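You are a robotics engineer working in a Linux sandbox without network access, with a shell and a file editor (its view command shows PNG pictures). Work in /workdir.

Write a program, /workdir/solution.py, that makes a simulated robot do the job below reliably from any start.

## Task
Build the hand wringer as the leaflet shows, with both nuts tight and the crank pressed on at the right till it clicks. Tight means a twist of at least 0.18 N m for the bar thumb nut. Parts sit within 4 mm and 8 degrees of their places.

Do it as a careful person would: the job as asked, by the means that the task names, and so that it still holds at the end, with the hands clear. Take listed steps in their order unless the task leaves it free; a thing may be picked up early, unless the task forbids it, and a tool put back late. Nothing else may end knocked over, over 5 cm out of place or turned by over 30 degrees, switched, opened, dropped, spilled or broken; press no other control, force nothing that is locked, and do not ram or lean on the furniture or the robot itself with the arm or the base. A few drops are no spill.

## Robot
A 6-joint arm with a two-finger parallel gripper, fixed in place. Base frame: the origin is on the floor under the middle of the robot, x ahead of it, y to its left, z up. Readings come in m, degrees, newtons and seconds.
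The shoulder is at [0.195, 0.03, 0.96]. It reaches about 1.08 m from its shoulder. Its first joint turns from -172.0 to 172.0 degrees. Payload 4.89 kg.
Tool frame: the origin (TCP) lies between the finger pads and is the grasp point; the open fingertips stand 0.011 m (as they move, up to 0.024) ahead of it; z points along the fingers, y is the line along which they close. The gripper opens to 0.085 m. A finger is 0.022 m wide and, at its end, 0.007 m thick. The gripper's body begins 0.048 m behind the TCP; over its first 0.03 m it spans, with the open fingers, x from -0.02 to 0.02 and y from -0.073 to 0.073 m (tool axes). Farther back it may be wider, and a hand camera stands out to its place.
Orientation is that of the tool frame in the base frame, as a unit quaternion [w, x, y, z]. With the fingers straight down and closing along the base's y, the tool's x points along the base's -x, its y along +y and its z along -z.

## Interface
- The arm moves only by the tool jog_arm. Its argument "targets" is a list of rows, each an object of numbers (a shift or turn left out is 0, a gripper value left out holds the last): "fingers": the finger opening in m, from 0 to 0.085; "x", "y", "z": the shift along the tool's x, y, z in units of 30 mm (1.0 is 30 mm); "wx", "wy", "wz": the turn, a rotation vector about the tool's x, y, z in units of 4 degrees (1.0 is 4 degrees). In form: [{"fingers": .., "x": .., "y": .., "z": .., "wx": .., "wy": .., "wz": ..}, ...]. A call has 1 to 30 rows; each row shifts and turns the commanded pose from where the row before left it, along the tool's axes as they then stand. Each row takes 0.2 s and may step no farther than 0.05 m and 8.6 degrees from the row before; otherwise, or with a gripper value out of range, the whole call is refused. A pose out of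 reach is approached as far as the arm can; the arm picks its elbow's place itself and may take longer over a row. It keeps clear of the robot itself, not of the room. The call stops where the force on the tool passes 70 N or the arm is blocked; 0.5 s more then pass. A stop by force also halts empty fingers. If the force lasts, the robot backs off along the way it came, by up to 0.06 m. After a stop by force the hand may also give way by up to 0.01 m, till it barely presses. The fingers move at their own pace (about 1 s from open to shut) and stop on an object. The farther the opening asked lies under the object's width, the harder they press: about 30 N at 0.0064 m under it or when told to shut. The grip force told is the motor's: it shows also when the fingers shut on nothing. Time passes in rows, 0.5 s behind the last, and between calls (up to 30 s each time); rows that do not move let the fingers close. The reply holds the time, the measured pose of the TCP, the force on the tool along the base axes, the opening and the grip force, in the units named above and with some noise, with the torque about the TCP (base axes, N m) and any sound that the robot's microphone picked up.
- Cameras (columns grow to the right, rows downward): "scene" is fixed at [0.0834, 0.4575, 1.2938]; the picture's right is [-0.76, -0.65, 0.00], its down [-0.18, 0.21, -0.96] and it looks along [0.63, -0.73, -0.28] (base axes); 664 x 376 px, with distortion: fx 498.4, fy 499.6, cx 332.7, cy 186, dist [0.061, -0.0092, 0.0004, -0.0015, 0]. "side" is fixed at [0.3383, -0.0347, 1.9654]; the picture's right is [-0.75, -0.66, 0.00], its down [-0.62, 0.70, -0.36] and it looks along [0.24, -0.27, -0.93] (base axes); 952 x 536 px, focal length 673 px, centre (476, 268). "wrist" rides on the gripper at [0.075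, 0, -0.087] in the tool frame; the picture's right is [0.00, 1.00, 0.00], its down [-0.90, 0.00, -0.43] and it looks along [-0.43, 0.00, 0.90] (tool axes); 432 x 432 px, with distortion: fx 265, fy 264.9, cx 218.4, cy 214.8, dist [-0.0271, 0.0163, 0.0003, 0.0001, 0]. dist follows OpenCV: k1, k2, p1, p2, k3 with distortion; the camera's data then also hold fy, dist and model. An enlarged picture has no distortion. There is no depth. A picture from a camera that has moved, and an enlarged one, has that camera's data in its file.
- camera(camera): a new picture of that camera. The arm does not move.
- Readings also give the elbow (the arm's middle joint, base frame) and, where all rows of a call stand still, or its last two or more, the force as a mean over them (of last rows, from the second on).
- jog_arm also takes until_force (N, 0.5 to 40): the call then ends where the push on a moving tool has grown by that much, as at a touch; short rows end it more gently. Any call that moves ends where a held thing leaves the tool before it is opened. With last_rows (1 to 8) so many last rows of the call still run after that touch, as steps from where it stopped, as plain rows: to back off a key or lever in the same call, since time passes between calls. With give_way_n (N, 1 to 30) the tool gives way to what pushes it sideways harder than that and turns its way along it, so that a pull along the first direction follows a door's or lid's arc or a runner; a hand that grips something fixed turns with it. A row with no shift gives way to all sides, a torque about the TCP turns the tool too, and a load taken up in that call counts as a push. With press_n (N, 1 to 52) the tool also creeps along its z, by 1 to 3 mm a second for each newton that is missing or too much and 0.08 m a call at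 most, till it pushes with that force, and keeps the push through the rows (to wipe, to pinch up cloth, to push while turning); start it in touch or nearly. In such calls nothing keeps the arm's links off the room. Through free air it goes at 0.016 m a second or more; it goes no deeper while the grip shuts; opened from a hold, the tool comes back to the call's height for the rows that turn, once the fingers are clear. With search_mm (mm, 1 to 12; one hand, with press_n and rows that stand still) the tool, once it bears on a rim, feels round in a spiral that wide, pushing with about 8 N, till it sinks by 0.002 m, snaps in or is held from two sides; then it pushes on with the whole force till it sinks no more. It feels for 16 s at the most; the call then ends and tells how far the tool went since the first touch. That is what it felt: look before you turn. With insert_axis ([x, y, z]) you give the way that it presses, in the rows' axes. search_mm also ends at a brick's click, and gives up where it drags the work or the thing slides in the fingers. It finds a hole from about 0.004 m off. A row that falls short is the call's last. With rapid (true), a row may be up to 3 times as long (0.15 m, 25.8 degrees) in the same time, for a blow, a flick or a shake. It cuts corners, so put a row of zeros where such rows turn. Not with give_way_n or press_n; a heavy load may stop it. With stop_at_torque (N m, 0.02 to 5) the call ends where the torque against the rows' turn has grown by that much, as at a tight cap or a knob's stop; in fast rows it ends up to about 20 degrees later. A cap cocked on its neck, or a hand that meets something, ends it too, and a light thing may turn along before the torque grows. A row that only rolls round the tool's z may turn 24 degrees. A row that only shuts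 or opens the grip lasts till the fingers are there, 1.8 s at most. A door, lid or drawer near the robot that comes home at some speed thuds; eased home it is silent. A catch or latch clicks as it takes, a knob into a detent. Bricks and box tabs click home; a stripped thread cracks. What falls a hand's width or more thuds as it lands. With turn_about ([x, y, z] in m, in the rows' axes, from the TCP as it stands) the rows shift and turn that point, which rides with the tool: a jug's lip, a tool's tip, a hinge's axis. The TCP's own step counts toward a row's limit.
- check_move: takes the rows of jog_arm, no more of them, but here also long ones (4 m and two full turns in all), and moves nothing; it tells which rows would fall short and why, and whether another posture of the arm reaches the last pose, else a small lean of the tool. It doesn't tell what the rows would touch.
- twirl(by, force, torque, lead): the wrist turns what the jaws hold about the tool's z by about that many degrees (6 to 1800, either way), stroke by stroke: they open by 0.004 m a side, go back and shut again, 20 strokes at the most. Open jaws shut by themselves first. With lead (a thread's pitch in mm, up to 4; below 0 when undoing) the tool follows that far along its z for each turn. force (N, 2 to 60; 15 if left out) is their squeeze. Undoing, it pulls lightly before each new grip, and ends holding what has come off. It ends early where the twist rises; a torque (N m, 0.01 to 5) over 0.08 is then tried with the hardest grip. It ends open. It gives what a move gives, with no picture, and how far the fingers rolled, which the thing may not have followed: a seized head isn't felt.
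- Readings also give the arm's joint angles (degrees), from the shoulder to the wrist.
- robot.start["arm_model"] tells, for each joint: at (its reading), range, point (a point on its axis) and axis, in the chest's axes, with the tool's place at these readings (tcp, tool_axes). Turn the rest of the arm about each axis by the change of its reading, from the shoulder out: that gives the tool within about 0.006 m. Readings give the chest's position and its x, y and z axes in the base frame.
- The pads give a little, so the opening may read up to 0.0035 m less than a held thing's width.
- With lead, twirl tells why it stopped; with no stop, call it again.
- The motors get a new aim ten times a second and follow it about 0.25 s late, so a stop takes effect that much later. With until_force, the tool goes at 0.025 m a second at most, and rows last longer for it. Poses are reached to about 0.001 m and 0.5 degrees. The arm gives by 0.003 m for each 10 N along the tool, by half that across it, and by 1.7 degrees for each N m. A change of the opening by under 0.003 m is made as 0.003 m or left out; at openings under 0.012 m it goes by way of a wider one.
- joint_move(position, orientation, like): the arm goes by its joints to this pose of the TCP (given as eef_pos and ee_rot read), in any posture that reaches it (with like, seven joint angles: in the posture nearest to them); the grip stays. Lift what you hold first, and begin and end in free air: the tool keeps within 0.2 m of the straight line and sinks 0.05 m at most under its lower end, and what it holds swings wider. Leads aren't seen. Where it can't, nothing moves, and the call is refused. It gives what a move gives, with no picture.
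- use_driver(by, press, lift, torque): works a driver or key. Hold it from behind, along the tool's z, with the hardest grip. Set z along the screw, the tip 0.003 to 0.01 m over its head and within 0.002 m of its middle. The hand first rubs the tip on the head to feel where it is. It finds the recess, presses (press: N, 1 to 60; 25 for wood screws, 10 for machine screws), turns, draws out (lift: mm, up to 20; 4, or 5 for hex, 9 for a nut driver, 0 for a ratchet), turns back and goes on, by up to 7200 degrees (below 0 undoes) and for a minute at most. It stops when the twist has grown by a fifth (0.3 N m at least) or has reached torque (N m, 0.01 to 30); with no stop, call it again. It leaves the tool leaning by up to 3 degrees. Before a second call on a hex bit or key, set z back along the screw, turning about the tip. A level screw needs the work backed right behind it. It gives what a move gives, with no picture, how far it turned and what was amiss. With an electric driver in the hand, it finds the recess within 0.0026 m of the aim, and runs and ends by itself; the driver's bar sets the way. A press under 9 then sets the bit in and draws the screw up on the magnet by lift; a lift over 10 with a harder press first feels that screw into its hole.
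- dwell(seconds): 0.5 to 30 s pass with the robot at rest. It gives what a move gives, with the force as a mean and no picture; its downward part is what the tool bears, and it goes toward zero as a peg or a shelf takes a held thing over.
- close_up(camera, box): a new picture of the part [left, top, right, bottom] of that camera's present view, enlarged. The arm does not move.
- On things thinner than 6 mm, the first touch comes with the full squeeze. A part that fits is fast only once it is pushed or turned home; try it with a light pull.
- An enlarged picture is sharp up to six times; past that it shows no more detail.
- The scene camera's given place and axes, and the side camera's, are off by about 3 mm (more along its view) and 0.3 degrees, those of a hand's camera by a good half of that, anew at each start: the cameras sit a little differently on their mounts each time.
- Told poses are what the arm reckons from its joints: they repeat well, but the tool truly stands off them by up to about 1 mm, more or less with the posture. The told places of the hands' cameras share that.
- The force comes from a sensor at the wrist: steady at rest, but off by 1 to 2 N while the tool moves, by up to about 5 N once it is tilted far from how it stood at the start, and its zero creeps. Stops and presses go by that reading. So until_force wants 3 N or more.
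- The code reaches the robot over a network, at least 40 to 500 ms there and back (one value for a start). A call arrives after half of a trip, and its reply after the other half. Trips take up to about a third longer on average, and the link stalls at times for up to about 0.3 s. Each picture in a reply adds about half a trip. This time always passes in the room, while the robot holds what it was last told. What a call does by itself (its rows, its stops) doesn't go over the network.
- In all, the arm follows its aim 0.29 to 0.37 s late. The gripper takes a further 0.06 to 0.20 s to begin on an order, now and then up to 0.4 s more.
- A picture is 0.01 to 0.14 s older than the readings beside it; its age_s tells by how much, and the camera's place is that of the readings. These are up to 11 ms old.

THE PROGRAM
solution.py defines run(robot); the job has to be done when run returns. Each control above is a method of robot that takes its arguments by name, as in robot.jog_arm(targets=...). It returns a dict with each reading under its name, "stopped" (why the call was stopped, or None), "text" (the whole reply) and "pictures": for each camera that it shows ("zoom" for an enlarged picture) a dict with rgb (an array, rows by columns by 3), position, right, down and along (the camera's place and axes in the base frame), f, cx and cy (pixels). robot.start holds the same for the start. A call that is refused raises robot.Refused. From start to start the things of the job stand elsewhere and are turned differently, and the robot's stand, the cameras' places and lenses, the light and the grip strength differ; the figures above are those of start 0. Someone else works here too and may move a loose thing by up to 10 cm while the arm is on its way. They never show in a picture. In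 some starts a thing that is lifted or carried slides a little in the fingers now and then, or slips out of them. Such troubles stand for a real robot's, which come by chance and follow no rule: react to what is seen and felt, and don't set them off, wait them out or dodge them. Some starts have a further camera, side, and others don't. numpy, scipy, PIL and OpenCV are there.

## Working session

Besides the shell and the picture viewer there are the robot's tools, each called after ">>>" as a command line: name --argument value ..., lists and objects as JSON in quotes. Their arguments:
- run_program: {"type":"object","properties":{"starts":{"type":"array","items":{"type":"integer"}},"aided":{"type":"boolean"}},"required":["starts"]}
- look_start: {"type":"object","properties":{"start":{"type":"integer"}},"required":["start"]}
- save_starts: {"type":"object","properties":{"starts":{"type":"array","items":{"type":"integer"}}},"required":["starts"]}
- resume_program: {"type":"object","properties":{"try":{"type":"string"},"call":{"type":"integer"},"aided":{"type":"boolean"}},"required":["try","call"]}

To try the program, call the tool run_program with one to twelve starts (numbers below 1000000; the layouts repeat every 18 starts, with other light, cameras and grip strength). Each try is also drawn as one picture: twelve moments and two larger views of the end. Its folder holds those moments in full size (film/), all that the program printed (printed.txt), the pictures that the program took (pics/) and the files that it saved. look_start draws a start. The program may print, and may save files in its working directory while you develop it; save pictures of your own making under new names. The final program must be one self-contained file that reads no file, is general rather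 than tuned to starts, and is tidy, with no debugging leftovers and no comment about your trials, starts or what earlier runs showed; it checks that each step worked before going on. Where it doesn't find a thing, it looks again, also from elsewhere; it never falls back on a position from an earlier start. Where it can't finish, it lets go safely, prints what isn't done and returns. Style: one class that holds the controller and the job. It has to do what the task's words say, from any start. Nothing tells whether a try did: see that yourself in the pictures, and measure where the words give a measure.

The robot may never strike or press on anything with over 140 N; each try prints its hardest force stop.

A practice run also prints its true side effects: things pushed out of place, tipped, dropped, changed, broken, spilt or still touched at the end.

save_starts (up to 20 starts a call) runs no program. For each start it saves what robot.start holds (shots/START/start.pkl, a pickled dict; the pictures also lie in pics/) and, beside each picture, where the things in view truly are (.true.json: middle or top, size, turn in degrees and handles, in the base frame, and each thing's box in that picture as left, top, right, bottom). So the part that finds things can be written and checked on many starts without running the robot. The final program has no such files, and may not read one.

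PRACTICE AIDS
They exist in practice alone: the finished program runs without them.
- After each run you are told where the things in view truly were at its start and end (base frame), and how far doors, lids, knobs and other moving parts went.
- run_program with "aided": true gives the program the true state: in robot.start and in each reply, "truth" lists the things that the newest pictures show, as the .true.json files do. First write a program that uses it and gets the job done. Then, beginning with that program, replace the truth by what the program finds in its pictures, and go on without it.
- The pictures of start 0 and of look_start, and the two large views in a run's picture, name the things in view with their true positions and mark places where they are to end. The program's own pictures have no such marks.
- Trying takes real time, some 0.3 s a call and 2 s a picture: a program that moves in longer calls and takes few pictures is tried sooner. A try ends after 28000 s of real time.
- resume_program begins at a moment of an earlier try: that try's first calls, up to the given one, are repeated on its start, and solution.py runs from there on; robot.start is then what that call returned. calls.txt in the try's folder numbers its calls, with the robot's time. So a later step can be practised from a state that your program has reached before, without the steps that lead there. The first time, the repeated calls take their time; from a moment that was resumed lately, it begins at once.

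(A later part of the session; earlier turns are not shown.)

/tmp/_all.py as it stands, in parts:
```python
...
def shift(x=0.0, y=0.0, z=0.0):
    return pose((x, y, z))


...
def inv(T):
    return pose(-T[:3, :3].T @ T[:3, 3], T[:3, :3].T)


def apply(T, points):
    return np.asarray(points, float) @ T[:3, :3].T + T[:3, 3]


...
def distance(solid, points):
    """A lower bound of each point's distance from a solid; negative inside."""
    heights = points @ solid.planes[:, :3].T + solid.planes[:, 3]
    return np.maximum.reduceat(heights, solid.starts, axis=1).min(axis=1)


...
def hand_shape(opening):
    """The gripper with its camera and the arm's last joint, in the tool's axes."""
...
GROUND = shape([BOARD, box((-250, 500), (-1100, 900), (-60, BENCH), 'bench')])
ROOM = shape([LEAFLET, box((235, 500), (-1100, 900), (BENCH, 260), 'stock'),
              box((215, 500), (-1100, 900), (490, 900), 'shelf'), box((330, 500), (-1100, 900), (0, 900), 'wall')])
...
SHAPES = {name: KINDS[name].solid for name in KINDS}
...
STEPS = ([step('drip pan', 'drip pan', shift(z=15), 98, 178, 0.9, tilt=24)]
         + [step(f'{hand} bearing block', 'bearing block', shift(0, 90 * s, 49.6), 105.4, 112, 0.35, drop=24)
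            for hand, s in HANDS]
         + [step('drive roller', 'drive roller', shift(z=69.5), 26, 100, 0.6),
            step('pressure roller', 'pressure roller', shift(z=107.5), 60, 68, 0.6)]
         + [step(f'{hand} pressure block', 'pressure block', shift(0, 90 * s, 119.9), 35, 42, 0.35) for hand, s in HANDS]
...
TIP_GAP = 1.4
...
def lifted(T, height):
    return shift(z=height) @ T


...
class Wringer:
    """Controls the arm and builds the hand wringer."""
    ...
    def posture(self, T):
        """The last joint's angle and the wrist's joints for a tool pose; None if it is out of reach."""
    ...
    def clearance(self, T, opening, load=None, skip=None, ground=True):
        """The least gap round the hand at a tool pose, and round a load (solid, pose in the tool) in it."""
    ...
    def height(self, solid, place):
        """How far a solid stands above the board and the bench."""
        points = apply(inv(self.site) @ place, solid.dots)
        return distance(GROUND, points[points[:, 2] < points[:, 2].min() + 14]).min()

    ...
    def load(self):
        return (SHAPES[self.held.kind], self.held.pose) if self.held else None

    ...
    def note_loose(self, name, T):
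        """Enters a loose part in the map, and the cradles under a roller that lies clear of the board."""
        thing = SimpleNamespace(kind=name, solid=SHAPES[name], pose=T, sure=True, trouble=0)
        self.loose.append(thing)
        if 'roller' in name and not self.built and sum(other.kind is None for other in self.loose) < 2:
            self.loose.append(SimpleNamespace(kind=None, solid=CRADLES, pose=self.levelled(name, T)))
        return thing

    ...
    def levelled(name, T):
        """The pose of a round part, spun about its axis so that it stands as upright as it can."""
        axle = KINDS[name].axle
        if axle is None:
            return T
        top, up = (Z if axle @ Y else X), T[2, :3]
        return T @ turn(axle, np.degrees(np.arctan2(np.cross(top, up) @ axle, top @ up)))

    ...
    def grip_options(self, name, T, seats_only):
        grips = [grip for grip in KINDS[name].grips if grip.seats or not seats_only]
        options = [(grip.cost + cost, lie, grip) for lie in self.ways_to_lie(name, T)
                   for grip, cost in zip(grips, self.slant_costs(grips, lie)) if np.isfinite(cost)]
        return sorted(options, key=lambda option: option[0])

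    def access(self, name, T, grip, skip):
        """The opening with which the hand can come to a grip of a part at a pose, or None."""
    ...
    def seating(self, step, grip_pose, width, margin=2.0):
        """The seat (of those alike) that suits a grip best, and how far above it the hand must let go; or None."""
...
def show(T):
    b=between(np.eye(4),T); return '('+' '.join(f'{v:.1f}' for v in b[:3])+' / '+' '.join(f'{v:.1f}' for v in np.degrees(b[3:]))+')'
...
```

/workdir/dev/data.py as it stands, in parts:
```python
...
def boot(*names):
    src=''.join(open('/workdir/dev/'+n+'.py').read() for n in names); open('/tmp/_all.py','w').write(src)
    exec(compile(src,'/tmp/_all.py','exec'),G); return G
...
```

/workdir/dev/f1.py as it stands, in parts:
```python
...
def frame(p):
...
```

```bash
cd /workdir/dev; sed -n 1,360p job.py
```

```text
    # ------------------------------------------------------------ finding the frame and the parts

    def look(self, point=None, size=None, corners=None):
        """A picture with its paints told apart and the hand taken out."""
        return self.prepared(self.snap(point, size, corners))

    def prepared(self, view):
        paint_maps(view, self.board_colour)
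        view.hiders = []
        return knowing(view, [(hand_shape(round(view.opening)), view.tool)])

    def viewpoint(self, point, back, reach, yaw, lean):
        axes = facing_down(yaw, lean)
        return pose(point + unit(np.array(back)) * reach - apply(axes, self.camera[:3, 3]), axes[:3, :3])

    def find_frame(self):
        """Finds the frame from over the bench's front edge, then measures it and the camera's mount from all round."""
        views = []
        for row in ((-200, -400), (0, -550, -300)):
            for y in row:
                if self.travel(shift(430, y, 1240) @ facing_down(0, 12), OPEN):
                    views.append(self.look())
            seeds = scattered([p for view in views for p in blobs(view, 'green', WORK_LEVEL + 15, 6000)], 40)
            fits = [rough_fit(FRAME, [(Z, 180)], views, p - 15 * Z, 60, np.arange(-60, 61, 6))[0] for p in seeds]
            if not fits:
                continue
            fit = refine(FRAME, max(fits, key=lambda f: f.score).pose, views, (8, 5, 3, 2),
                         (10, 10, 10, 0.3, 0.3, 5), (1.5, 0.2))
            log('frame rough', fit.pose[:3, 3].round(1), round(fit.edges, 2))  #DEV
            if fit.edges > 0.6:
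                self.site = self.frame = self.facing(fit.pose)
                if self.calibrate():
                    return
        raise Unfinished('the frame was not found')

    def calibrate(self):
        point, views = apply(self.frame, (0, 0, 90)), []
        for yaw, lean, back in ((0, -15, (-0.1, 0, 1)), (70, 5, (-0.2, -0.55, 1)), (10, 20, (-0.9, 0, 1)),
                                (-90, 0, (0, 0.5, 1)), (-150, -10, (0.1, 0.1, 1))):
            if self.travel(self.viewpoint(point, back, 330, yaw, lean)):
                views.append(self.look(point, 290))
        fit = refine(FRAME, self.frame, views, (7, 5, 3, 2, 1.4, 1), (5, 5, 5, 0.3, 0.3, 2), (0.3, 0.04), (3, 0.25))
        log('frame', fit.pose[:3, 3].round(1), round(fit.edges, 2), len(views), show(fit.mount))  #DEV
        if len(views) < 3 or fit.edges < 0.6:
            return False
        self.site = self.frame = fit.pose
        self.camera_error = self.camera_error @ fit.mount
        return True

    @staticmethod
    def facing(T):
        """Of the frame's two like poses, the one with its front towards the robot."""
        return T if T[0, 0] > 0 else T @ turn(Z, 180)

    def frame_views(self, count):
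        """Pictures of the frame and its surroundings from all round."""
        middle = apply(self.frame, (0, 0, 70))
        return [self.look(middle, 380) for station in self.stations(apply(self.frame, (0, 0, 195)), 200, count)
                if self.travel(station, OPEN)]

    def follow_frame(self):
        """Measures anew where the frame stands, as it isn't fixed to the board; tells whether it has moved."""
        views, before = self.frame_views(4), self.frame
        if not views:
            return False
        fits = []
        for start in (before, self.facing(rough_fit(FRAME, [(Z, 180)], views, before[:3, 3], 110)[0].pose)):
            parts = [(SHAPES[step.kind], start @ step.seat) for step in self.built]
            fits.append(refine(FRAME, start, [knowing(view, parts) for view in views], (7, 5, 3, 2, 1.4, 1),
                               (6, 6, 0.3, 0.1, 0.1, 3)))
        fit = max(fits, key=lambda f: f.edges)
        log('follow frame', [round(float(f.edges), 2) for f in fits], show(inv(before) @ fit.pose))  #DEV
        if fit.edges > 0.55:
            self.frame = fit.pose
        return differ(FRAME, before, self.frame) > 1

    def ground(self, point):
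        """The point of the board, the bench or the frame's base under a point."""
        top = np.r_[point[:2], self.site[2, 3] + 20]
        drops = [cast(solid, apply(inv(T), top), -Z[None])[0][0] for solid, T in ((GROUND, self.site), (FRAME, self.frame))]
        return top - min(20 - BENCH, *drops) * Z

    def overview(self, y, forward):
        """Two pictures of the bench, side by side, from above a place along it."""
        for back in range(0, 200, 40):
            T = (self.site @ shift(-125 - back + 2 * forward, y * (1 - back / 600), 325)
                 @ facing_down(np.sign(y) * back / 4, 9 + back / 8 + forward / 3))
            if self.clearance(T, OPEN) > 14 and self.travel(T, OPEN):
                width = self.lens.size[0]
                edge = int(0.6 * width)
                return [self.snap(corners=[left, 0, left + edge, edge]) for left in (0, width - edge)]
        return []

    def survey(self, forward=0, mistakes=()):
        """Looks over the whole bench for the parts that are still loose."""
        side = 1 if (inv(self.site) @ self.aim)[1, 3] > 0 else -1
        shots = [view for y in (240, 20, -210, -420)[::side] for view in self.overview(y + 3 * forward, forward)]
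        spots = apply(self.site, list(product(range(-200, -70, 20), range(-400, 350, 30), [0])))
        samples = [view.smooth[v, u] for view in shots
                   for u, v in project(view, apply(inv(view.eye), spots)).astype(int)
                   if 0 <= u < view.size[0] and 0 <= v < 0.8 * view.size[1]]
        if len(samples) > 50 and not self.built:
            self.board_colour = np.median(samples, axis=0)
        self.loose, self.stale = [thing for thing in self.loose if thing.kind is None], False
        views = [knowing(self.prepared(view), self.obstacles()) for view in shots]
        for name in KINDS:
            for fit in self.candidates(name, views, mistakes)[:self.missing(name)]:
                known = len(self.loose)
                self.note_loose(name, fit.pose).sure = fit.colour > 0.4
                views = [knowing(view, [(thing.solid, thing.pose) for thing in self.loose[known:]]) for view in views]
                log('  survey', name, round(fit.colour, 2), show(inv(self.frame) @ fit.pose @ pose(SHAPES[name].centre)))  #DEV

    def missing(self, name):
        return KINDS[name].count - sum(step.kind == name for step in self.built)

    def candidates(self, name, views, mistakes):
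        """Rough poses of a kind of part in views of the bench, the likeliest first."""
        sort, solid = KINDS[name], SHAPES[name]
        seeds = []
        for view, paint in product(views, sort.paints):
            eye = apply(inv(self.site), view.eye[:3, 3])
            for point in blobs(view, paint, self.site[2, 3] + 12, 0.12 * solid.radius ** 2):
                place = apply(inv(self.site), point)
                if (distance(WORK_AREA, place[None])[0] < 0
                        and cast(ROOM, eye, unit(place - eye)[None])[0][0] > np.linalg.norm(place - eye)):
                    seeds.append(point)
        fits, kept = [], []
        for point in scattered(seeds, 0.5 * solid.radius):
            seeing = [view for view in views if shows(view, point)]
            if seeing:
                fits += rough_fit(solid, sort.rests, seeing, self.ground(point), 0.5 * solid.radius + 6, (-3, 0, 4))[:1]
        taken = [apply(thing.pose, solid.centre) for thing in mistakes if thing.kind == name]
        for fit in sorted(fits, key=lambda f: -f.colour):
            middle = apply(fit.pose, solid.centre)
            if fit.colour > 0.1 and all(np.linalg.norm(middle - place) > 0.9 * solid.radius for place in taken):
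                kept.append(fit)
                taken.append(middle)
        return kept

    def search_frame(self, name, mistakes):
        """Looks in, on and behind the frame for a part that has fallen there."""
        sort, solid = KINDS[name], SHAPES[name]
        self.loose = [thing for thing in self.loose if thing.kind != name or thing.sure]
        views = [knowing(view, self.obstacles()) for view in self.frame_views(6)]
        if len(views) < 2:
            return
        points = np.array(list(product(range(-100, 140, 6), range(-180, 181, 6), range(6, 195, 6))), float)
        rests = sort.rests + tuple((apply(turn(X, tilt), Z), 360) for tilt in (-45, -30, -15, 15, 30, 45))
        fits = []
        for spot in hot_spots(views, sort.paints, apply(self.frame, points), solid.radius)[:3]:
            rough = rough_fit(solid, rests, views, spot - 0.6 * min(solid.high - solid.low) * Z,
                              0.4 * solid.radius + 3, range(-12, 13, 4))
            if all(differ(solid, rough[0].pose, thing.pose) > 8 for thing in mistakes):
                fits.append(rough[0])
        log('frame search', name, len(views), [(round(float(f.colour), 2), show(inv(self.frame) @ f.pose)) for f in fits])  #DEV
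        keep_views('search ' + name, views, [(solid, f.pose) for f in fits])  #DEV
        fit = max(fits, key=lambda f: f.score, default=None)
        if fit and fit.colour > 0.05:
            self.note_loose(name, fit.pose).trouble = -1

    def note_loose(self, name, T):
        """Enters a loose part in the map, and the cradles under a roller that lies clear of the board."""
        thing = SimpleNamespace(kind=name, solid=SHAPES[name], pose=T, sure=True, trouble=0)
        self.loose.append(thing)
        if 'roller' in name and not self.built and sum(other.kind is None for other in self.loose) < 2:
            self.loose.append(SimpleNamespace(kind=None, solid=CRADLES, pose=self.levelled(name, T)))
        return thing

    def forget(self, thing):
        self.loose = [other for other in self.loose if other is not thing]

    @staticmethod
    def levelled(name, T):
        """The pose of a round part, spun about its axis so that it stands as upright as it can."""
        axle = KINDS[name].axle
        if axle is None:
            return T
        top, up = (Z if axle @ Y else X), T[2, :3]
        return T @ turn(axle, np.degrees(np.arctan2(np.cross(top, up) @ axle, top @ up)))

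    def views_of(self, solid, T, count, skip=None):
        """Enlarged pictures of a solid from several sides."""
        point, size = apply(T, solid.centre), 2.15 * solid.radius + 42
        views = []
        for station in self.stations(point, size, count + 2):
            if len(views) < count and self.travel(station, OPEN):
                views.append(knowing(self.look(point, size), self.obstacles(skip)))
        return views

    def measure(self, thing):
        """Takes a loose part's exact pose; tells whether it is where the map has it."""
        solid, sort = thing.solid, KINDS[thing.kind]
        views = self.views_of(solid, thing.pose, 3, thing)
        if len(views) < 2:
            return False
        under = np.r_[apply(thing.pose, solid.centre)[:2], apply(thing.pose, solid.hull)[:, 2].min()]
        rests = sort.rests + (((thing.pose[2, :3], 360),) if self.askew(thing) else ())
        fit = fine_fit(solid, views, rough_fit(solid, rests, views, under, 0.15 * solid.radius + 15, range(-12, 13, 4)))
        if self.end_for_end(thing.kind, fit.pose, views):
            fit.pose = refine(solid, fit.pose @ turn(Z, 180), views, (2, 1.3, 0.8)).pose
        log('measure', thing.kind, len(views), round(fit.colour, 2), round(fit.edges, 2), show(inv(self.frame) @ fit.pose), round(self.height(solid, fit.pose), 1))  #DEV
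        keep_views('measure ' + thing.kind, views, [(solid, fit.pose)]) if fit.edges < sort.crisp + 0.15 or fit.colour < 0.5 else 0  #DEV
        if fit.colour < 0.25 or fit.edges < sort.crisp:
            return False
        thing.pose = self.levelled(thing.kind, lifted(fit.pose, -min(self.height(solid, fit.pose), 0)))
        thing.sure = True
        return True

    @staticmethod
    def end_for_end(name, T, views):
        """Whether the drive roller has its long shaft at the other end than a pose says."""
        if name == 'drive roller': log('shaft', [round(float(evidence(SHAFT_END, T @ spin, views)), 2) for spin in END_FOR_END])  #DEV
        return name == 'drive roller' and evidence(SHAFT_END, T, views) < evidence(SHAFT_END, T @ turn(Z, 180), views)

    @staticmethod
    def askew(thing):
        """Whether a part lies in none of the ways that it would on a flat top."""
        return all(abs(unit(np.array(up, float)) @ thing.pose[2, :3]) < 0.98 for up, _ in KINDS[thing.kind].rests)

    def locate(self, name):
        """A loose part of a kind, exactly measured; the bench and the frame are searched where the map fails."""
        mistakes = []
        for search in ('map', 0, 'frame', 14, 'frame', 7, 20)[self.stale:]:
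            if search == 'frame':
                self.search_frame(name, mistakes)
            elif search != 'map':
                self.survey(search, mistakes)
            things = [thing for thing in self.loose if thing.kind == name]
            if search in ('map', 0) and sum(thing.sure for thing in things) < self.missing(name):
                continue
            for thing in sorted(things, key=lambda t: (t.trouble, np.linalg.norm(t.pose[:3, 3] - self.aim[:3, 3]))):
                if self.measure(thing):
                    return thing
                self.forget(thing)
                if search != 'map':
                    mistakes.append(thing)
        raise Unfinished(f'no {name} was found')

    # ------------------------------------------------------------ planning grips

    def ways_to_lie(self, name, T):
        """The poses that a round part may as well be taken to have."""
        axle = KINDS[name].axle
        if axle is None:
            return [T]
        if abs(T[2, :3] @ axle) > 0.8:
            return [T @ spin for spin in spins(axle, range(0, 180, 15))]
        return [T @ spin for spin in spins(axle, (0, 12, -12, 24, -24) if axle @ Y else [0])]

    def slant_costs(self, grips, T):
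        """What each grip of a part at a pose costs for the tool's slant; infinite where the tips meet the ground."""
        tools = inv(self.site) @ T @ np.array([grip.pose for grip in grips])
        tips = np.array([[(x, y, fingertip(grip.width), 1) for x in (-11, 11)
                          for y in (-grip.width / 2 - 7, grip.width / 2 + 7)] for grip in grips])
        heights = distance(GROUND, np.einsum('nij,nkj->nki', tools, tips)[..., :3].reshape(-1, 3))
        slant = np.degrees(np.arccos(np.clip(-tools[:, 2, 2], -1, 1)))
        return np.where((heights.reshape(-1, 4).min(axis=1) > TIP_GAP) & (slant < 68), slant / 100 + (slant / 60) ** 3,
                        np.inf)

    def grip_options(self, name, T, seats_only):
        grips = [grip for grip in KINDS[name].grips if grip.seats or not seats_only]
        options = [(grip.cost + cost, lie, grip) for lie in self.ways_to_lie(name, T)
                   for grip, cost in zip(grips, self.slant_costs(grips, lie)) if np.isfinite(cost)]
        return sorted(options, key=lambda option: option[0])

    def access(self, name, T, grip, skip):
        """The opening with which the hand can come to a grip of a part at a pose, or None."""
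        tool = T @ grip.pose
        posture = self.posture(tool)
        if (posture is None or posture.spare < 10 or abs(posture.roll) > self.arm.roll_limit - 8
                or self.height(hand_shape(round(grip.width)), tool) < TIP_GAP):
            return None
        for opening in sorted({min(round(grip.width + 2 * play), OPEN) for play in (7, 4.5, 3)}, reverse=True):
            if all(gap(hand_shape(width), grip.pose @ shift(z=-back), SHAPES[name], np.eye(4), 2) > 0.8
                   and self.clearance(tool @ shift(z=-back), width, skip=skip, ground=False) > 2.5
                   for width, back in ((round(grip.width + 3), 0), (opening, 0), (opening, 18), (opening, APPROACH))):
                return opening
        return None

    def seating(self, step, grip_pose, width, margin=2.0):
        """The seat (of those alike) that suits a grip best, and how far above it the hand must let go; or None."""
        best = None
        for alike in KINDS[step.kind].alike:
            seat = self.frame @ step.seat @ alike
            way = self.frame[:3, :3] @ step.way
            tool, opening = seat @ grip_pose, min(width + 5, OPEN)
            posture = self.posture(tool)
            if posture is None or posture.spare < 5 * margin or abs(posture.roll) > self.arm.roll_limit - 4 * margin:
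                continue
            cost = (abs(posture.roll) / 200) ** 2
            if best and cost >= best.cost:
                continue
            drop = next((out for out in range(0, step.drop + 1, 4)
                         if self.clearance(pose(way * out) @ tool, opening) > (3 if step.drop else margin)), None)
            if drop is not None and all(self.clearance(pose(way * out) @ tool, width) > margin + 0.5
                                        for out in np.linspace(drop, step.stand_off + 20, 8)[1:]):
                best = SimpleNamespace(seat=seat, drop=drop, cost=cost)
        return best

    def direct_plan(self, step, T, skip):
        """A grip that takes a part from a pose straight to its seat."""
        seatings, best = self.seatings, None
        for cost, lie, grip in self.grip_options(step.kind, T, True):
            if best and cost > best.cost:
                break
            if seatings.get(id(grip), True) is None:
                continue
            opening = self.access(step.kind, lie, grip, skip)
            if opening:
                if id(grip) not in seatings:
                    seatings[id(grip)] = self.seating(step, grip.pose, grip.width)
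                seating = seatings[id(grip)]
                if seating:
                    cost += (seating.cost + 0.03 * seating.drop + (self.posture(lie @ grip.pose).roll / 300) ** 2
                             + 0.3 * (opening < min(grip.width + 12, OPEN)))
                    if best is None or cost < best.cost:
                        best = SimpleNamespace(cost=cost, lie=lie, grip=grip, opening=opening, target=None)
        return best

    def free_spots(self, solid, skip):
        """Places on the board with room to set a part down and take it anew."""
        spots = []
        for x, y in product(range(-170, -30, 30), range(-350, 300, 35)):
            point = apply(self.site, (x, y, 5))
            room = min([distance(other, apply(inv(T), point)[None])[0] for other, T in self.obstacles(skip)]
                       + [1.5 * (x + 215), 1.5 * (y + 430)]) - solid.radius
            if room > 8:
                far = np.linalg.norm((point - self.arm.base)[:2])
                spots.append((abs(far - 600) / 8 - min(room, 70), apply(self.site, (x, y, 0))))
        return scattered([point for _, point in sorted(spots, key=lambda spot: spot[0])], 70)[:3]

    def detour_plan(self, step, T, skip, turns=3):
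        """A grip and a place to set the part down, from where it comes to its seat in fewer grips."""
        sort, solid = KINDS[step.kind], SHAPES[step.kind]
        now = T[2, :3] @ sort.ready
        ups = [sort.ready] + [up for up in (X, -X, Y, -Y, Z, -Z) if turns > 1 and now - 0.5 < up @ sort.ready < 0.5
                              and any(np.array_equal(up, sign * np.array(rest)) for rest, _ in sort.rests
                                      for sign in (SIDES if up @ Z == 0 else [1]))
                              and (turns > 2 or up @ sort.ready > now + 0.5)]
        spots = self.free_spots(solid, skip)
        options = self.grip_options(step.kind, T, False)
        for up in sorted(ups, key=lambda up: -up @ sort.ready) if spots and options else ():
            rest = resting(solid, up)
            costs = self.slant_costs([grip for _, _, grip in options], pose(spots[0]) @ rest)
            picks, onward = 0, {}
            for i in np.argsort(costs + [option[0] for option in options]):
                _, lie, grip = options[i]
                if not np.isfinite(costs[i]) or picks > 12:
                    break
                opening = self.access(step.kind, lie, grip, skip)
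                picks += bool(opening)
                targets = [(k, pose(spot) @ turn(Z, yaw) @ rest) for k, (spot, yaw)
                           in enumerate(product(spots, range(0, 360, 20))) if opening]
                for k, target in sorted(targets, key=lambda t: self.strain(t[1] @ grip.pose) + t[0] // 18):
                    if onward.get(k, True) and self.access(step.kind, target, grip, skip):
                        if k not in onward:
                            onward[k] = (self.direct_plan(step, target, skip) if up is sort.ready
                                         else self.detour_plan(step, target, skip, turns - 1))
                        if onward[k]:
```

```bash
cd /workdir/dev; sed -n 360,730p job.py; cat spy.py p1.py
```

```text
                        if onward[k]:
                            return SimpleNamespace(lie=lie, grip=grip, opening=opening, target=target)
        return None

    def strain(self, T):
        """How awkward a tool pose is for the arm."""
        posture = self.posture(T)
        return (posture.roll / 150) ** 2 + ((posture.spare - 250) / 200) ** 2 if posture else np.inf

    # ------------------------------------------------------------ taking and setting down

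    def settle(self, goal, way, pivot=None):
        """Comes to a pose along a way, with a last turn about the rollers' axis: the arm stops a little short of
        its aim, and so does that where it matters least."""
        pivot = pose(goal[:3, 3] if pivot is None else pivot)
        before = pose(4 * way) @ pivot @ turn(self.frame[:3, 1], 1.2) @ inv(pivot) @ goal
        return self.jog(blend(self.aim, before) + [before, goal, goal])

    def pick(self, thing, plan):
        """Takes a part, after a last look that it still lies there."""
        solid, tool = thing.solid, plan.lie @ plan.grip.pose
        if not self.travel(tool @ shift(z=-APPROACH), plan.opening):
            return False
        size = min(2 * solid.radius + 40, 220)
        view = knowing(self.look(apply(plan.lie, solid.centre), size), self.obstacles(thing))
        fit = refine(solid, plan.lie, [view], (3, 2, 1.2, 0.8), (1.5, 1.5, 1.5, 1, 1, 1), (0, 0))
        log('last look', round(fit.edges, 2), int(fit.count), show(inv(plan.lie) @ fit.pose), 'grip', show(plan.grip.pose), plan.opening)  #DEV
        if fit.edges < KINDS[thing.kind].crisp - 0.05 or differ(solid, plan.lie, fit.pose) > 4:
            return False
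        tool = tool @ shift(y=(apply(fit.pose, solid.centre) - apply(plan.lie, solid.centre)) @ tool[:3, 1])
        reached = self.line(tool @ shift(z=-APPROACH + 8)) and self.line(tool, until_force=8)
        if not reached and apart(self.tool, tool)[0] > 2:
            log('blocked', show(inv(tool) @ self.tool), self.force)  #DEV
            self.line(self.aim @ shift(z=-APPROACH))
            return False
        self.fingers(0)
        log('gripped', round(self.opening, 1), self.force)  #DEV
        if not -5 < self.opening - plan.grip.width < 2:
            self.let_go(plan.opening)
            return False
        self.forget(thing)
        self.held = SimpleNamespace(kind=thing.kind, pose=inv(plan.grip.pose), width=self.opening, edges=2,
                                    origin=plan.lie)
        if not self.line(lifted(self.aim, 8), 2, until_force=18):
            self.let_go(plan.opening)
            return False
        for height in range(30, 200, 20):
            above = self.raised(self.aim, self.aim[2, 3] + height)
            if self.clearance(above, self.opening, self.load) > 8:
                break
        self.line(above)
        return self.holding() and self.see_held()

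    def holding(self):
        """Whether the part is still between the fingers."""
        if self.held and self.opening < self.held.width - 4:
            log('lost', brief(self.reading))  #DEV
            self.held, self.stale = None, True
        return self.held is not None

    def held_views(self):
        """Pictures of the held part and what lies under it."""
        solid, T = self.load[0], self.tool @ self.held.pose
        if solid.radius < 50:
            return [self.look(apply(T, solid.centre) - 10 * Z, 2 * solid.radius + 55)]
        ends = apply(T, [(0, y, solid.centre[2]) for y in (-80, 80)])
        return [self.look(max(ends, key=lambda end: end @ self.tool[:3, 0]), 90), self.look()]

    def see_held(self, views=None):
        """Measures how the part sits in the fingers, where it may have slid over the pads or turned on them."""
        views = views or self.held_views()
        solid, tool = self.load[0], views[0].tool
        views = [knowing(view, self.obstacles()) for view in views]
        closing = np.abs(self.held.pose[1, :3])
        slack = np.r_[3 - 2.6 * closing, 0.6 + 4 * closing]
        fits = [refine(solid, tool @ self.held.pose, views, (3, 2, 1.2, 0.7, 0.5), slack, (0, 0))]
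        if fits[0].edges < self.held.edges - 0.05:
            slides = grid(13.5, 1.5)[:, (0, 2, 1)] @ tool[:3, :3].T
            match = colour_matcher(solid, views, apply(tool @ self.held.pose, solid.centre), slides)
            rough = [match((tool @ turn(Y, angle * min(1, 40 / solid.radius)) @ self.held.pose)[:3, :3])
                     for angle in range(-35, 36, 7)]
            fits += [refine(solid, fit.pose, views, (4, 3, 2, 1.2, 0.7, 0.5), 1.5 * slack, (0, 0))
                     for fit in best_distinct(solid, rough, 4, 1.5)]
        fit = max(fits, key=lambda f: f.edges * min(1, 1.3 * f.count / (fits[0].count + 1)) + 0.06 * (f is fits[0]))
        log('held', [round(float(f.edges), 2) for f in fits], int(fit.count), show(inv(tool @ self.held.pose) @ fit.pose), round(self.opening, 1))  #DEV
        keep_views('held ' + self.held.kind, views, [(solid, fit.pose)]) if self.held.edges > 1 or len(fits) > 1 else 0  #DEV
        if fit.edges < KINDS[self.held.kind].crisp - 0.05:
            return False
        self.held.pose, self.held.edges = inv(tool) @ fit.pose, fit.edges
        return True

    def let_go(self, opening):
        """Opens the fingers and draws the hand back."""
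        self.holding()
        self.held = None
        self.fingers(opening)
        self.line(self.aim @ shift(z=-APPROACH))

    def put_down(self, target):
        """Sets the held part down at a pose, by touch."""
        name, tool = self.held.kind, target @ inv(self.held.pose)
        if not (self.travel(lifted(tool, 25)) and self.holding()):
            return False
        self.line(lifted(tool, 6), until_force=8)
        self.line(lifted(self.aim, -14), 1, until_force=3)
        log('put down', show(inv(tool) @ self.tool), self.force)  #DEV
        self.note_loose(name, self.tool @ self.held.pose)
        self.let_go(self.held.width + 7)
        return True

    def set_aside(self):
        """Puts the held part back where it came from, or else on any free spot."""
        if not self.holding():
            return
        solid = self.load[0]
        rest = resting(solid, self.held.origin[2, :3])
        targets = [pose(spot) @ turn(Z, yaw) @ rest for spot in self.free_spots(solid, None) for yaw in range(0, 360, 30)]
        for target in [self.held.origin] + sorted(targets, key=lambda T: self.strain(T @ inv(self.held.pose)))[:12]:
            if self.holding():
                self.put_down(target)

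    # ------------------------------------------------------------ fitting the parts

    def line_up(self, step, hover):
        """Brings the held part to a pose before its seat, by pictures that show both it and the frame."""
        way, own = self.frame[:3, :3] @ step.way, inv(self.frame) @ hover
        goal, lags = hover @ inv(self.held.pose), []
        if not self.travel(pose(way * 20) @ goal):
            return False
        for look in range(6):
            if not (self.settle(goal, way, hover[:3, 3]) and self.holding()):
                return False
            views = self.held_views()
            if not self.see_held(views):
                return False
            tool = views[0].tool
            views = [knowing(view, self.obstacles()[1:] + [(self.load[0], tool @ self.held.pose)]) for view in views]
            frame = refine(FRAME, self.frame, views, (2.5, 1.5, 1, 0.6), (1, 1, 0.6, 0.05, 0.05, 0.1), (0, 0))
            wanted = frame.pose @ own
            part = self.aligned(step.kind, tool @ self.held.pose, wanted)
            error = between(inv(self.frame) @ part @ inv(own), inv(self.frame) @ wanted @ inv(own))
            across = np.linalg.norm(np.cross(wanted[:3, 3] - part[:3, 3], way))
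            askew = np.linalg.norm(error[3:] * (0.5, 0.2, 1)) * self.load[0].radius
            log('line up', round(frame.edges, 2), int(frame.count), show(inv(self.frame) @ frame.pose), 'error', show(inv(part) @ wanted), 'lag', show(inv(goal) @ tool))  #DEV
            keep_views(step.name, views, [(FRAME, frame.pose), (self.load[0], tool @ self.held.pose)])  #DEV
            if max(across, askew) < step.play * (1 + 0.1 * look + 0.08 * look ** 2):
                return True
            lags.append(between(goal, tool))
            goal = wanted @ inv(part) @ tool @ small(-np.mean(2 * lags + [np.zeros(6)], axis=0))
        return False

    @staticmethod
    def aligned(name, T, like):
        """The pose of a round part, spun about its axis to come nearest to another pose."""
        axle = KINDS[name].axle
        return T if axle is None else T @ turn(axle, np.degrees(between(T, like)[3:] @ axle))

    def short_of(self, goal, step):
        """How far the tool stands out from a goal along a step's way."""
        return (self.tool[:3, 3] - goal[:3, 3]) @ self.frame[:3, :3] @ step.way

    def insert(self, step):
        """Takes the held part to its seat, fits it and lets go; the part stays in the hand where that fails."""
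        seating = self.seating(step, inv(self.held.pose), self.held.width, 0.3)
        if not seating: log('no seating')  #DEV
        if not seating:
            return False
        out = pose(self.frame[:3, :3] @ step.way * step.stand_off)
        middle = pose(self.load[0].centre)
        tilts = [middle @ turn(X, side * step.tilt) @ inv(middle) for side in SIDES]
        tilt = min(tilts, key=lambda tilt: (seating.seat @ tilt @ inv(self.held.pose))[2, 2])
        if not self.line_up(step, out @ seating.seat @ tilt):
            return False
        goal = inv(out) @ self.aim
        if step.kind == 'thumb nut':
            return self.screw_on(step, goal)
        if step.kind == 'crank':
            return self.press_on(step, goal)
        level = self.level_between_posts(step, goal, inv(tilt)) if step.tilt else goal
        lowered = level is not None and self.lower(step, level, seating.drop)
        if lowered:
            self.holding()
            opening, self.held = self.opening + 8, None
            self.fingers(opening)
        self.line(lifted(self.aim, step.stand_off + 15 - self.short_of(goal, step)))
        return lowered

    def level_between_posts(self, step, tilted, righting):
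        """Passes the tilted pan between the posts and levels it there, giving way to them; gives the new goal."""
        if not self.line(lifted(tilted, step.entry), 20, until_force=6):
            return None
        level = tilted @ self.held.pose @ righting @ inv(self.held.pose)
        free, across = self.force, self.frame[:3, 1]
        stages = blend(lifted(tilted, step.entry), lifted(level, step.entry), angle=4.1)
        aside = 0.0
        for stage in stages[1:]:
            self.line(pose(aside * across) @ stage)
            push = (self.force - free) @ across
            aside += np.sign(push) * (0.15 * abs(push) + 0.35) * (abs(push) > 0.8)
        log('level', round(push, 1), round(aside, 1))  #DEV
        return pose(aside * across) @ level

    def lower(self, step, goal, drop):
        """Lowers the held part by touch, and tries again close by where it catches."""
        above = step.entry + 6
        for nudge in NUDGES:
            aim = pose(self.frame[:3, :2] @ nudge) @ goal
            for height, pace, force in ((step.entry + 6, 20, 8), (step.entry - 5, 1.5, 4), (drop + 4, 20, 8),
                                        (drop or -5, 1.2, 4)):
                if height <= min(above, self.short_of(goal, step) + 3):
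                    if not self.line(lifted(aim, height), pace, until_force=force):
                        break
            short = self.short_of(goal, step)
            log('lower', step.name, nudge, 'drop', drop, 'short', round(short - drop, 1), self.force, self.reading['moment'], bool(self.reading['stopped']))  #DEV
            if not self.holding() or short - drop < 7:
                return True
            above = short + 6
            self.line(lifted(self.aim, 6))
            self.line(lifted(aim, above))
        return False

    def nut_rise(self, step):
        """How far above its seat a nut stands on its stud, as seen between the open fingers; None if it is gone."""
        solid, seat = SHAPES[step.kind], self.frame @ step.seat
        views = [knowing(self.look(seat[:3, 3], 75), self.obstacles())]
        fits = [refine(solid, lifted(seat, rise), views, (2, 1.2, 0.8), (0.6, 0.6, 2, 1, 1, 0.1), (0, 0))
                for rise in (0, 3, 6, 9, 12)]
        fit = max(fits, key=lambda f: f.edges)
        log('nut', round(fit.edges, 2), show(inv(seat) @ fit.pose))  #DEV
        return fit.pose[2, 3] - seat[2, 3] if fit.edges > KINDS[step.kind].crisp - 0.05 else None

    def twirl(self, by):
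        """Turns the nut between the jaws; tells whether it came tight."""
        self.reading = self.robot.twirl(by=by, force=15, torque=NUT_TORQUE, lead=float(np.sign(by)))
        self.aim = self.tool
        log('twirl', brief(self.reading))  #DEV
        return 'torque' in (self.reading['stopped'] or '')

    def screw_on(self, step, goal):
        """Sets the held nut on its stud and spins it down till it is tight."""
        self.line(lifted(goal, step.entry + 6), until_force=6)
        self.line(lifted(goal, 3), 1, until_force=4)
        log('nut touch', round(self.short_of(goal, step), 1), self.force)  #DEV
        if not self.holding():
            return False
        self.held = None
        tight, unseen = self.twirl(700), 0
        for _ in range(8):
            rise = self.nut_rise(step)
            unseen = unseen + 1 if rise is None else 0
            if unseen > 1 or tight and (rise or 0) < 3.5:
                break
            if tight:
                self.twirl(-300)
                self.fingers(38)
            roll = between(goal, self.aim)[5]
            self.line(lifted(goal, 6) @ turn(Z, np.degrees(roll)), until_force=8)
            tight = self.twirl(1000)
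        self.line(lifted(self.aim, 40))
        return tight

    def press_on(self, step, goal):
        """Feels the held crank onto the shaft and pushes till it clicks, but no harder than the frame stands."""
        way = self.frame[:3, :3] @ step.way
        self.snapped = False
        for nudge in NUDGES:
            aim = pose(self.frame[:3, (0, 2)] @ nudge) @ goal
            self.line(pose(way * (step.entry + 5)) @ aim)
            self.line(pose(way * -3) @ aim, 1.5, until_force=5)
            log('crank touch', round(self.short_of(goal, step), 1), brief(self.reading))  #DEV
            on_shaft = self.short_of(goal, step) < step.entry - 5
            if on_shaft or not self.holding():
                break
            self.line(pose(way * 6) @ self.aim)
        for _ in range(16 * on_shaft):
            if self.snapped or not self.holding() or self.short_of(goal, step) < -5 or self.force @ way > 48:
                break
            self.line(pose(way * -1.5) @ self.aim)
            log('crank push', round(self.short_of(goal, step), 1), brief(self.reading))  #DEV
        if not self.snapped and self.line(pose(way * step.stand_off) @ goal, 3, until_force=8):
            return False
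        self.line(pose(way * (self.short_of(self.aim, step) - 0.5)) @ self.aim)
        self.let_go(38)
        return True

    def off_seat(self, step):
        """How far pictures from several sides show the part of a step off its seat."""
        solid, seat = SHAPES[step.kind], self.frame @ step.seat
        views = self.views_of(solid, seat, 3)
        fit = refine(solid, seat, views, (2, 1.2, 0.8), (1, 1, 1, 1, 1, 1))
        log('inspect', step.name, len(views), round(fit.edges, 2), int(fit.count), show(inv(seat) @ fit.pose), round(differ(solid, seat, fit.pose), 1))  #DEV
        keep_views('seen ' + step.name, views, [(solid, fit.pose)]) if fit.edges < KINDS[step.kind].crisp + 0.1 else 0  #DEV
        if fit.edges < KINDS[step.kind].crisp or self.end_for_end(step.kind, fit.pose, views):
            return np.inf
        return differ(solid, seat, fit.pose)

    def seated(self, step):
        off = self.off_seat(step)
        if off > 2 and self.follow_frame():
            off = self.off_seat(step)
        return off < 3.5

    # ------------------------------------------------------------ the job

    def attempt(self, step):
        """Takes a part one grip nearer to its seat; tells whether it then sits there."""
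        thing = self.locate(step.kind)
        if self.fastened and differ(thing.solid, thing.pose, self.frame @ step.seat) < 2.5:
            self.forget(thing)
            return True
        self.seatings = {}
        plan = self.direct_plan(step, thing.pose, thing) or self.detour_plan(step, thing.pose, thing)
        log('plan', plan and plan.target is not None, self.reading['time_s'])  #DEV
        if not (plan and self.pick(thing, plan)):
            thing.trouble += 1
        elif plan.target is not None:
            self.put_down(plan.target)
        elif self.insert(step) or self.holding() and self.insert(step):
            self.fastened = True
            return self.seated(step)
        elif self.holding():
            self.set_aside()
            if not self.held:
                self.follow_frame()
        return False

    def do(self, step):
        """Fits the part of a step, and starts over where it is lost, is held badly or doesn't sit right."""
        self.unreached, self.fastened = [], step.kind not in ('thumb nut', 'crank')
        for _ in range(14):
            if self.attempt(step):
                return self.built.append(step)
            self.set_aside()
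            if self.held:
                break
        raise Unfinished(f'the {step.name} could not be fitted')

    def withdraw(self):
        """Lays down what is still held, and takes the hand clear of the work."""
        self.set_aside()
        if self.held:
            self.line(lifted(self.aim, self.site[2, 3] - self.aim[2, 3]), 10, until_force=4)
            self.let_go(self.held.width + 10)
        if self.site is not None:
            self.unreached = []
            self.travel(self.site @ shift(-120, -120, 300) @ DOWN, OPEN)

    def build(self):
        try:
            self.find_frame()
            for step in STEPS[len(self.built):]:
                checkpoint(self, step)  #DEV
                self.do(step)
        except (Unfinished, self.robot.Refused) as reason:
            print(f'Stopped: {reason}. Not done:', ', '.join(step.name for step in STEPS[len(self.built):]))
        self.withdraw()


def run(robot):
    robot = Spy(robot)  #DEV
    wringer = Wringer(robot)
    restore(wringer)  #DEV
    wringer.build()
    print('built', len(wringer.built))  #DEV


import pickle, time, base64, zlib
CALLS=[0]; SHOT=[0]
def log(*a):
    with open('log.txt','a') as f: print(f'[{CALLS[0]}]',*[x.replace('\n',' | ') if isinstance(x,str) else x for x in a],file=f)
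def brief(rep):
    return ' | '.join(l for l in rep['text'].split('\n') if not l.startswith(('ee_rot','joint','elbow','chest','time_s')))[:500]
def show(T):
    b=between(np.eye(4),T); return '('+' '.join(f'{v:.1f}' for v in b[:3])+' / '+' '.join(f'{v:.1f}' for v in np.degrees(b[3:]))+')'
def keep_views(name,views,items):
    for v in views:
        SHOT[0]+=1
        d={k:getattr(v,k) for k in ('rgb','f','centre','size','told','tool','opening','eye')}
        nm={id(s):k for k,s in SHAPES.items()}; nm[id(FRAME)]='frame'; nm[id(CRADLES)]='cradles'
        d['items']=[(nm[id(s)],T) for s,T in items]; d['others']=[(nm[id(s)],T) for s,T in v.hiders if id(s) in nm]; d['board']=W[0].board_colour
        pickle.dump(d,open(f'v{CALLS[0]:03d}_{SHOT[0]}_{name.replace(" ","_")}.pkl','wb'))
W=[None]; STATE=None
def checkpoint(w,step):
    d={k:getattr(w,k) for k in ('frame','site','built','camera_error','board_colour','mount','arm','lens')}
    d['loose']=[{k:v for k,v in vars(t).items() if k!='solid'} for t in w.loose]
    pickle.dump(d,open(f'state{CALLS[0]}.pkl','wb')); log('=====',step.name,w.reading['time_s'])
def restore(w):
    W[0]=w
    if STATE:
        d=pickle.loads(zlib.decompress(base64.b64decode(STATE)))
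        d['loose']=[SimpleNamespace(solid=SHAPES[t['kind']] if t['kind'] else CRADLES,**dict(dict(sure=True),**t)) for t in d['loose']]
        d.pop('aim',0); d.setdefault('site',d['frame']); d['built']=STEPS[:len(d['built'])]; vars(w).update(d); w.find_frame=lambda:0; w.mounts=[w.mount]*20
class Spy:
    def __init__(s,r):
        s.r=r; s.start=dict(r.start); s.Refused=r.Refused
        if STATE:
            s.start=dict(pickle.loads(zlib.decompress(base64.b64decode(START)))); s.start['pictures']={'wrist':r.camera(camera='wrist')['pictures']['wrist']}
            CALLS[0]=AT+2
            rep=r.dwell(seconds=0.5); s.start.update({k:v for k,v in rep.items() if k!='pictures'})
    def __getattr__(s,n):
        def f(**kw):
            rep=getattr(s.r,n)(**kw); CALLS[0]+=1
            t=rep['text']
            if (rep.get('stopped') and 'until_force' not in kw) or 'heard' in t.lower(): log('!!',n,brief(rep))
            return rep
        return f
from data import *
globals().update(boot('geo','parts','kit','vision','arm','job','spy'))
cal=pickle.load(open('calib.pkl','rb')); res={}
for f in ('r1.pkl','r2.pkl'): res.update(pickle.load(open(f,'rb')))
start=pickle.load(open('../shots/0/start.pkl','rb'))
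def desc(w,p):
    T=p.lie@p.grip.pose; tip=apply(p.grip.pose,(0,0,fingertip(p.grip.width)))
    return f"sl{np.degrees(np.arccos(-T[2,2].clip(-1,1))):.0f} c{p.grip.cost:.1f} o{p.opening} tip{tip.round().astype(int).tolist()}".replace(', ',',')
for run in cal:
    if run.split('start')[-1] not in sys.argv[1].split(','): continue
    w=Wringer(SimpleNamespace(start=start)); w.site=w.frame=cal[run][0]
    for (r,i),(k,T) in res.items():
        if r==run:
            t=w.note_loose(k,w.levelled(k,lifted(T,-min(0,w.height(SHAPES[k],T)))))
    print(run)
    for st in STEPS:
        thing=[t for t in w.loose if t.kind==st.kind][0]; out=[]; t0=time.time()
        for n in range(5):
            w.seatings={}; p=w.direct_plan(st,thing.pose,thing) or w.detour_plan(st,thing.pose,thing)
            if p is None: out.append('NONE'); break
            out.append(desc(w,p))
            if p.target is None:
                s=w.seatings[id(p.grip)]; out.append(f"drop{s.drop} z{(s.seat@p.grip.pose)[:3,2].round(2)} x{(s.seat@p.grip.pose)[:3,0].round(1)}"); break
            thing.pose=w.levelled(st.kind,p.target); out.append(f"-> {apply(inv(w.frame),p.target[:3,3]).round()} sl{np.degrees(np.arccos(-(p.target@p.grip.pose)[2,2].clip(-1,1))):.0f};")
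        if len(sys.argv)>2 or len(out)!=2 or time.time()-t0>3: print('  ',st.name[:12],f'{time.time()-t0:.1f}s',*out,flush=True)
        w.loose.remove(thing); w.built.append(st)
```

```bash
cd /workdir/dev; export OMP_NUM_THREADS=1; cat > p2.py <<'E'
from data import *
globals().update(boot('geo','parts','kit','vision','arm','job','spy'))
cal=pickle.load(open('calib.pkl','rb')); res={}
for f in ('r1.pkl','r2.pkl'): res.update(pickle.load(open(f,'rb')))
start=pickle.load(open('../shots/0/start.pkl','rb'))
run=[r for r in cal if r.endswith('start1')][0]
w=Wringer(SimpleNamespace(start=start)); w.site=w.frame=cal[run][0]
print(w.frame.round(3), w.arm)
for (r,i),(k,T) in res.items():
    if r==run:
        t=w.note_loose(k,w.levelled(k,lifted(T,-min(0,w.height(SHAPES[k],T))))); print(k,show(inv(w.frame)@t.pose))
for st in STEPS:
    thing=[t for t in w.loose if t.kind==st.kind][0]
    if st.kind=='top bar': break
    w.loose.remove(thing); w.built.append(st)
print('bar',show(thing.pose))
from collections import Counter
C=Counter()
for cost,lie,grip in w.grip_options('top bar',thing.pose,False):
    tool=lie@grip.pose; p=w.posture(tool)
    sl=round(np.degrees(np.arccos(-tool[2,2])))
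    if p is None: C['reach',sl]+=1; continue
    if p.spare<10: C['spare',sl]+=1; continue
    if abs(p.roll)>w.arm.roll_limit-8: C['roll',sl]+=1; continue
    if w.height(hand_shape(16),tool)<TIP_GAP: C['height',sl]+=1; continue
    o=w.access('top bar',lie,grip,thing)
    j=apply(inv(w.site),p.joints)
    print(sl,round(p.spare),round(p.roll),o,show(grip.pose),[round(float(w.clearance(tool@shift(z=-b),22,skip=thing,ground=False)),1) for b in (0,18,45)],round(distance(ROOM,j).min()-60),round(distance(GROUND,j).min()-90), w.seating(st,grip.pose,16) is not None)
print(C)
E
python p2.py | cut -c1-200 | head -70
```

```text
[[   1.      -0.      -0.     650.019]
 [   0.       1.       0.    -299.669]
 [   0.      -0.       1.     893.037]
 [   0.       0.       0.       1.   ]] namespace(base=array([6.0e+01, 1.0e-01, 9.6e+02]), upper=np.float64(424.9951909158574), fore=np.float64(391.9550199229497), offset=np.float64(134.01652000000004
thumb nut (11.1 -364.9 7.3 / -0.2 -0.2 -97.1)
top bar (131.7 -322.8 -10.6 / -0.1 -0.0 176.8)
thumb nut (-71.1 -300.6 7.9 / 0.6 -0.7 76.6)
crank (-182.6 -190.9 12.0 / -10.3 -84.6 -8.5)
pressure block (52.1 -160.0 0.3 / 0.0 -0.1 6.1)
drip pan (-165.3 18.5 0.4 / 0.5 0.1 161.2)
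bearing block (-221.2 154.8 -2.9 / -0.1 -30.1 -5.1)
pressure block (-20.0 159.9 0.3 / -0.2 -0.0 175.1)
bearing block (-91.2 175.9 0.3 / -0.2 -0.2 106.2)
pressure roller (-60.3 240.0 22.6 / -0.1 -0.1 90.0)
drive roller (-72.2 319.9 23.1 / 0.1 0.0 90.0)
bar (781.8 -622.5 882.6 / -0.1 0.0 176.8)
30 37 -133 None (0.0 -20.0 28.2 / -110.4 -110.4 -29.6) [-37.0, -21.1, -4.1] 36 103 True
30 37 47 None (0.0 -20.0 28.2 / -110.4 110.4 29.6) [-37.0, -21.1, -4.1] 36 103 True
30 30 -134 None (0.0 -9.6 34.2 / -110.4 -110.4 -29.6) [-31.3, -15.4, 1.1] 36 109 True
30 30 46 None (0.0 -9.6 34.2 / -110.4 110.4 29.6) [-31.3, -15.4, 1.1] 36 109 True
30 37 -133 None (0.0 -21.5 30.8 / -110.4 -110.4 -29.6) [-34.3, -18.4, -2.6] 35 106 True
30 37 47 None (0.0 -21.5 30.8 / -110.4 110.4 29.6) [-34.3, -18.4, -2.6] 35 106 True
30 37 -133 None (0.0 -22.5 32.5 / -110.4 -110.4 -29.6) [-32.6, -16.7, -1.6] 35 107 True
30 37 47 None (0.0 -22.5 32.5 / -110.4 110.4 29.6) [-32.6, -16.7, -1.6] 35 107 True
40 56 -135 None (0.0 -23.5 26.8 / -104.1 -104.1 -37.9) [-34.5, -45.0, -49.2] 29 67 True
40 56 45 None (0.0 -23.5 26.8 / -104.1 104.1 37.9) [-34.5, -45.0, -49.2] 29 67 True
40 50 -135 None (0.0 -12.4 32.2 / -104.1 -104.1 -37.9) [-34.3, -34.9, -38.6] 34 71 True
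40 50 45 None (0.0 -12.4 32.2 / -104.1 104.1 37.9) [-34.3, -34.9, -38.6] 34 71 True
40 56 -134 None (0.0 -24.8 28.4 / -104.1 -104.1 -37.9) [-35.7, -46.1, -49.1] 30 68 True
40 56 46 None (0.0 -24.8 28.4 / -104.1 104.1 37.9) [-35.7, -46.1, -49.1] 30 68 True
30 43 -132 None (0.0 -32.0 27.0 / -110.4 -110.4 -29.6) [-37.7, -21.9, -5.3] 35 102 True
30 43 48 None (0.0 -32.0 27.0 / -110.4 110.4 29.6) [-37.7, -21.9, -5.3] 35 102 True
30 43 -132 None (0.0 -33.0 28.7 / -110.4 -110.4 -29.6) [-36.0, -20.1, -4.4] 35 104 True
30 43 48 None (0.0 -33.0 28.7 / -110.4 110.4 29.6) [-36.0, -20.1, -4.4] 35 104 True
30 31 -134 None (0.0 -11.1 36.8 / -110.4 -110.4 -29.6) [-28.7, -12.8, 2.6] 36 111 True
30 31 46 None (0.0 -11.1 36.8 / -110.4 110.4 29.6) [-28.7, -12.8, 2.6] 36 111 True
40 57 -134 None (0.0 -26.1 29.9 / -104.1 -104.1 -37.9) [-36.8, -47.3, -48.8] 31 70 True
40 57 46 None (0.0 -26.1 29.9 / -104.1 104.1 37.9) [-36.8, -47.3, -48.8] 31 70 True
30 38 -133 None (0.0 -23.5 34.2 / -110.4 -110.4 -29.6) [-30.8, -14.9, -0.6] 35 109 True
30 38 47 None (0.0 -23.5 34.2 / -110.4 110.4 29.6) [-30.8, -14.9, -0.6] 35 109 True
30 43 -132 None (0.0 -34.0 30.5 / -110.4 -110.4 -29.6) [-34.2, -18.3, -3.9] 35 106 True
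30 43 48 None (0.0 -34.0 30.5 / -110.4 110.4 29.6) [-34.2, -18.3, -3.9] 35 106 True
40 57 -134 None (0.0 -27.4 31.4 / -104.1 -104.1 -37.9) [-38.0, -48.5, -48.4] 31 71 True
40 57 46 None (0.0 -27.4 31.4 / -104.1 104.1 37.9) [-38.0, -48.5, -48.4] 31 71 True
40 50 -135 None (0.0 -14.3 34.5 / -104.1 -104.1 -37.9) [-34.3, -36.6, -38.4] 33 74 True
40 50 45 None (0.0 -14.3 34.5 / -104.1 104.1 37.9) [-34.3, -36.6, -38.4] 33 74 True
15 13 -132 None (0.0 -37.8 27.3 / -119.3 -119.3 -15.7) [3.1, 15.0, 15.0] 38 134 True
15 13 48 None (0.0 -37.8 27.3 / -119.3 119.3 15.7) [3.1, 15.0, 15.0] 38 134 True
15 13 -132 None (0.0 -38.6 30.2 / -119.3 -119.3 -15.7) [6.1, 15.0, 15.0] 38 135 True
15 13 48 None (0.0 -38.6 30.2 / -119.3 119.3 15.7) [6.1, 15.0, 15.0] 38 135 True
30 38 -133 None (0.0 -24.5 36.0 / -110.4 -110.4 -29.6) [-29.0, -13.2, 0.4] 35 111 True
30 38 47 None (0.0 -24.5 36.0 / -110.4 110.4 29.6) [-29.0, -13.2, 0.4] 35 111 True
15 13 -132 None (0.0 -39.1 32.1 / -119.3 -119.3 -15.7) [8.0, 15.0, 15.0] 38 136 True
15 13 48 None (0.0 -39.1 32.1 / -119.3 119.3 15.7) [8.0, 15.0, 15.0] 38 136 True
30 31 -134 None (0.0 -12.1 38.5 / -110.4 -110.4 -29.6) [-26.9, -11.0, 3.6] 36 113 True
30 31 46 None (0.0 -12.1 38.5 / -110.4 110.4 29.6) [-26.9, -11.0, 3.6] 36 113 True
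15 12 -132 None (0.0 -39.6 34.1 / -119.3 -119.3 -15.7) [9.9, 15.0, 15.0] 38 136 True
15 12 48 None (0.0 -39.6 34.1 / -119.3 119.3 15.7) [9.9, 15.0, 15.0] 38 136 True
40 51 -135 None (0.0 -15.6 36.1 / -104.1 -104.1 -37.9) [-34.3, -37.8, -38.2] 34 75 True
40 51 45 None (0.0 -15.6 36.1 / -104.1 104.1 37.9) [-34.3, -37.8, -38.2] 34 75 True
15 12 -132 None (0.0 -40.2 36.0 / -119.3 -119.3 -15.7) [11.9, 15.0, 15.0] 38 137 True
15 12 48 None (0.0 -40.2 36.0 / -119.3 119.3 15.7) [11.9, 15.0, 15.0] 38 137 True
15 19 -131 None (0.0 -49.7 29.3 / -119.3 -119.3 -15.7) [5.3, 15.0, 15.0] 37 145 True
15 19 49 None (0.0 -49.7 29.3 / -119.3 119.3 15.7) [5.3, 15.0, 15.0] 37 145 True
15 19 -132 None (0.0 -49.2 27.3 / -119.3 -119.3 -15.7) [3.4, 15.0, 15.0] 37 143 True
15 19 48 None (0.0 -49.2 27.3 / -119.3 119.3 15.7) [3.4, 15.0, 15.0] 37 143 True
15 19 -131 None (0.0 -50.3 31.2 / -119.3 -119.3 -15.7) [7.3, 15.0, 15.0] 37 147 True
15 19 49 None (0.0 -50.3 31.2 / -119.3 119.3 15.7) [7.3, 15.0, 15.0] 37 147 True
15 18 -131 None (0.0 -50.8 33.1 / -119.3 -119.3 -15.7) [9.2, 15.0, 15.0] 37 149 True
15 18 49 None (0.0 -50.8 33.1 / -119.3 119.3 15.7) [9.2, 15.0, 15.0] 37 149 True
```

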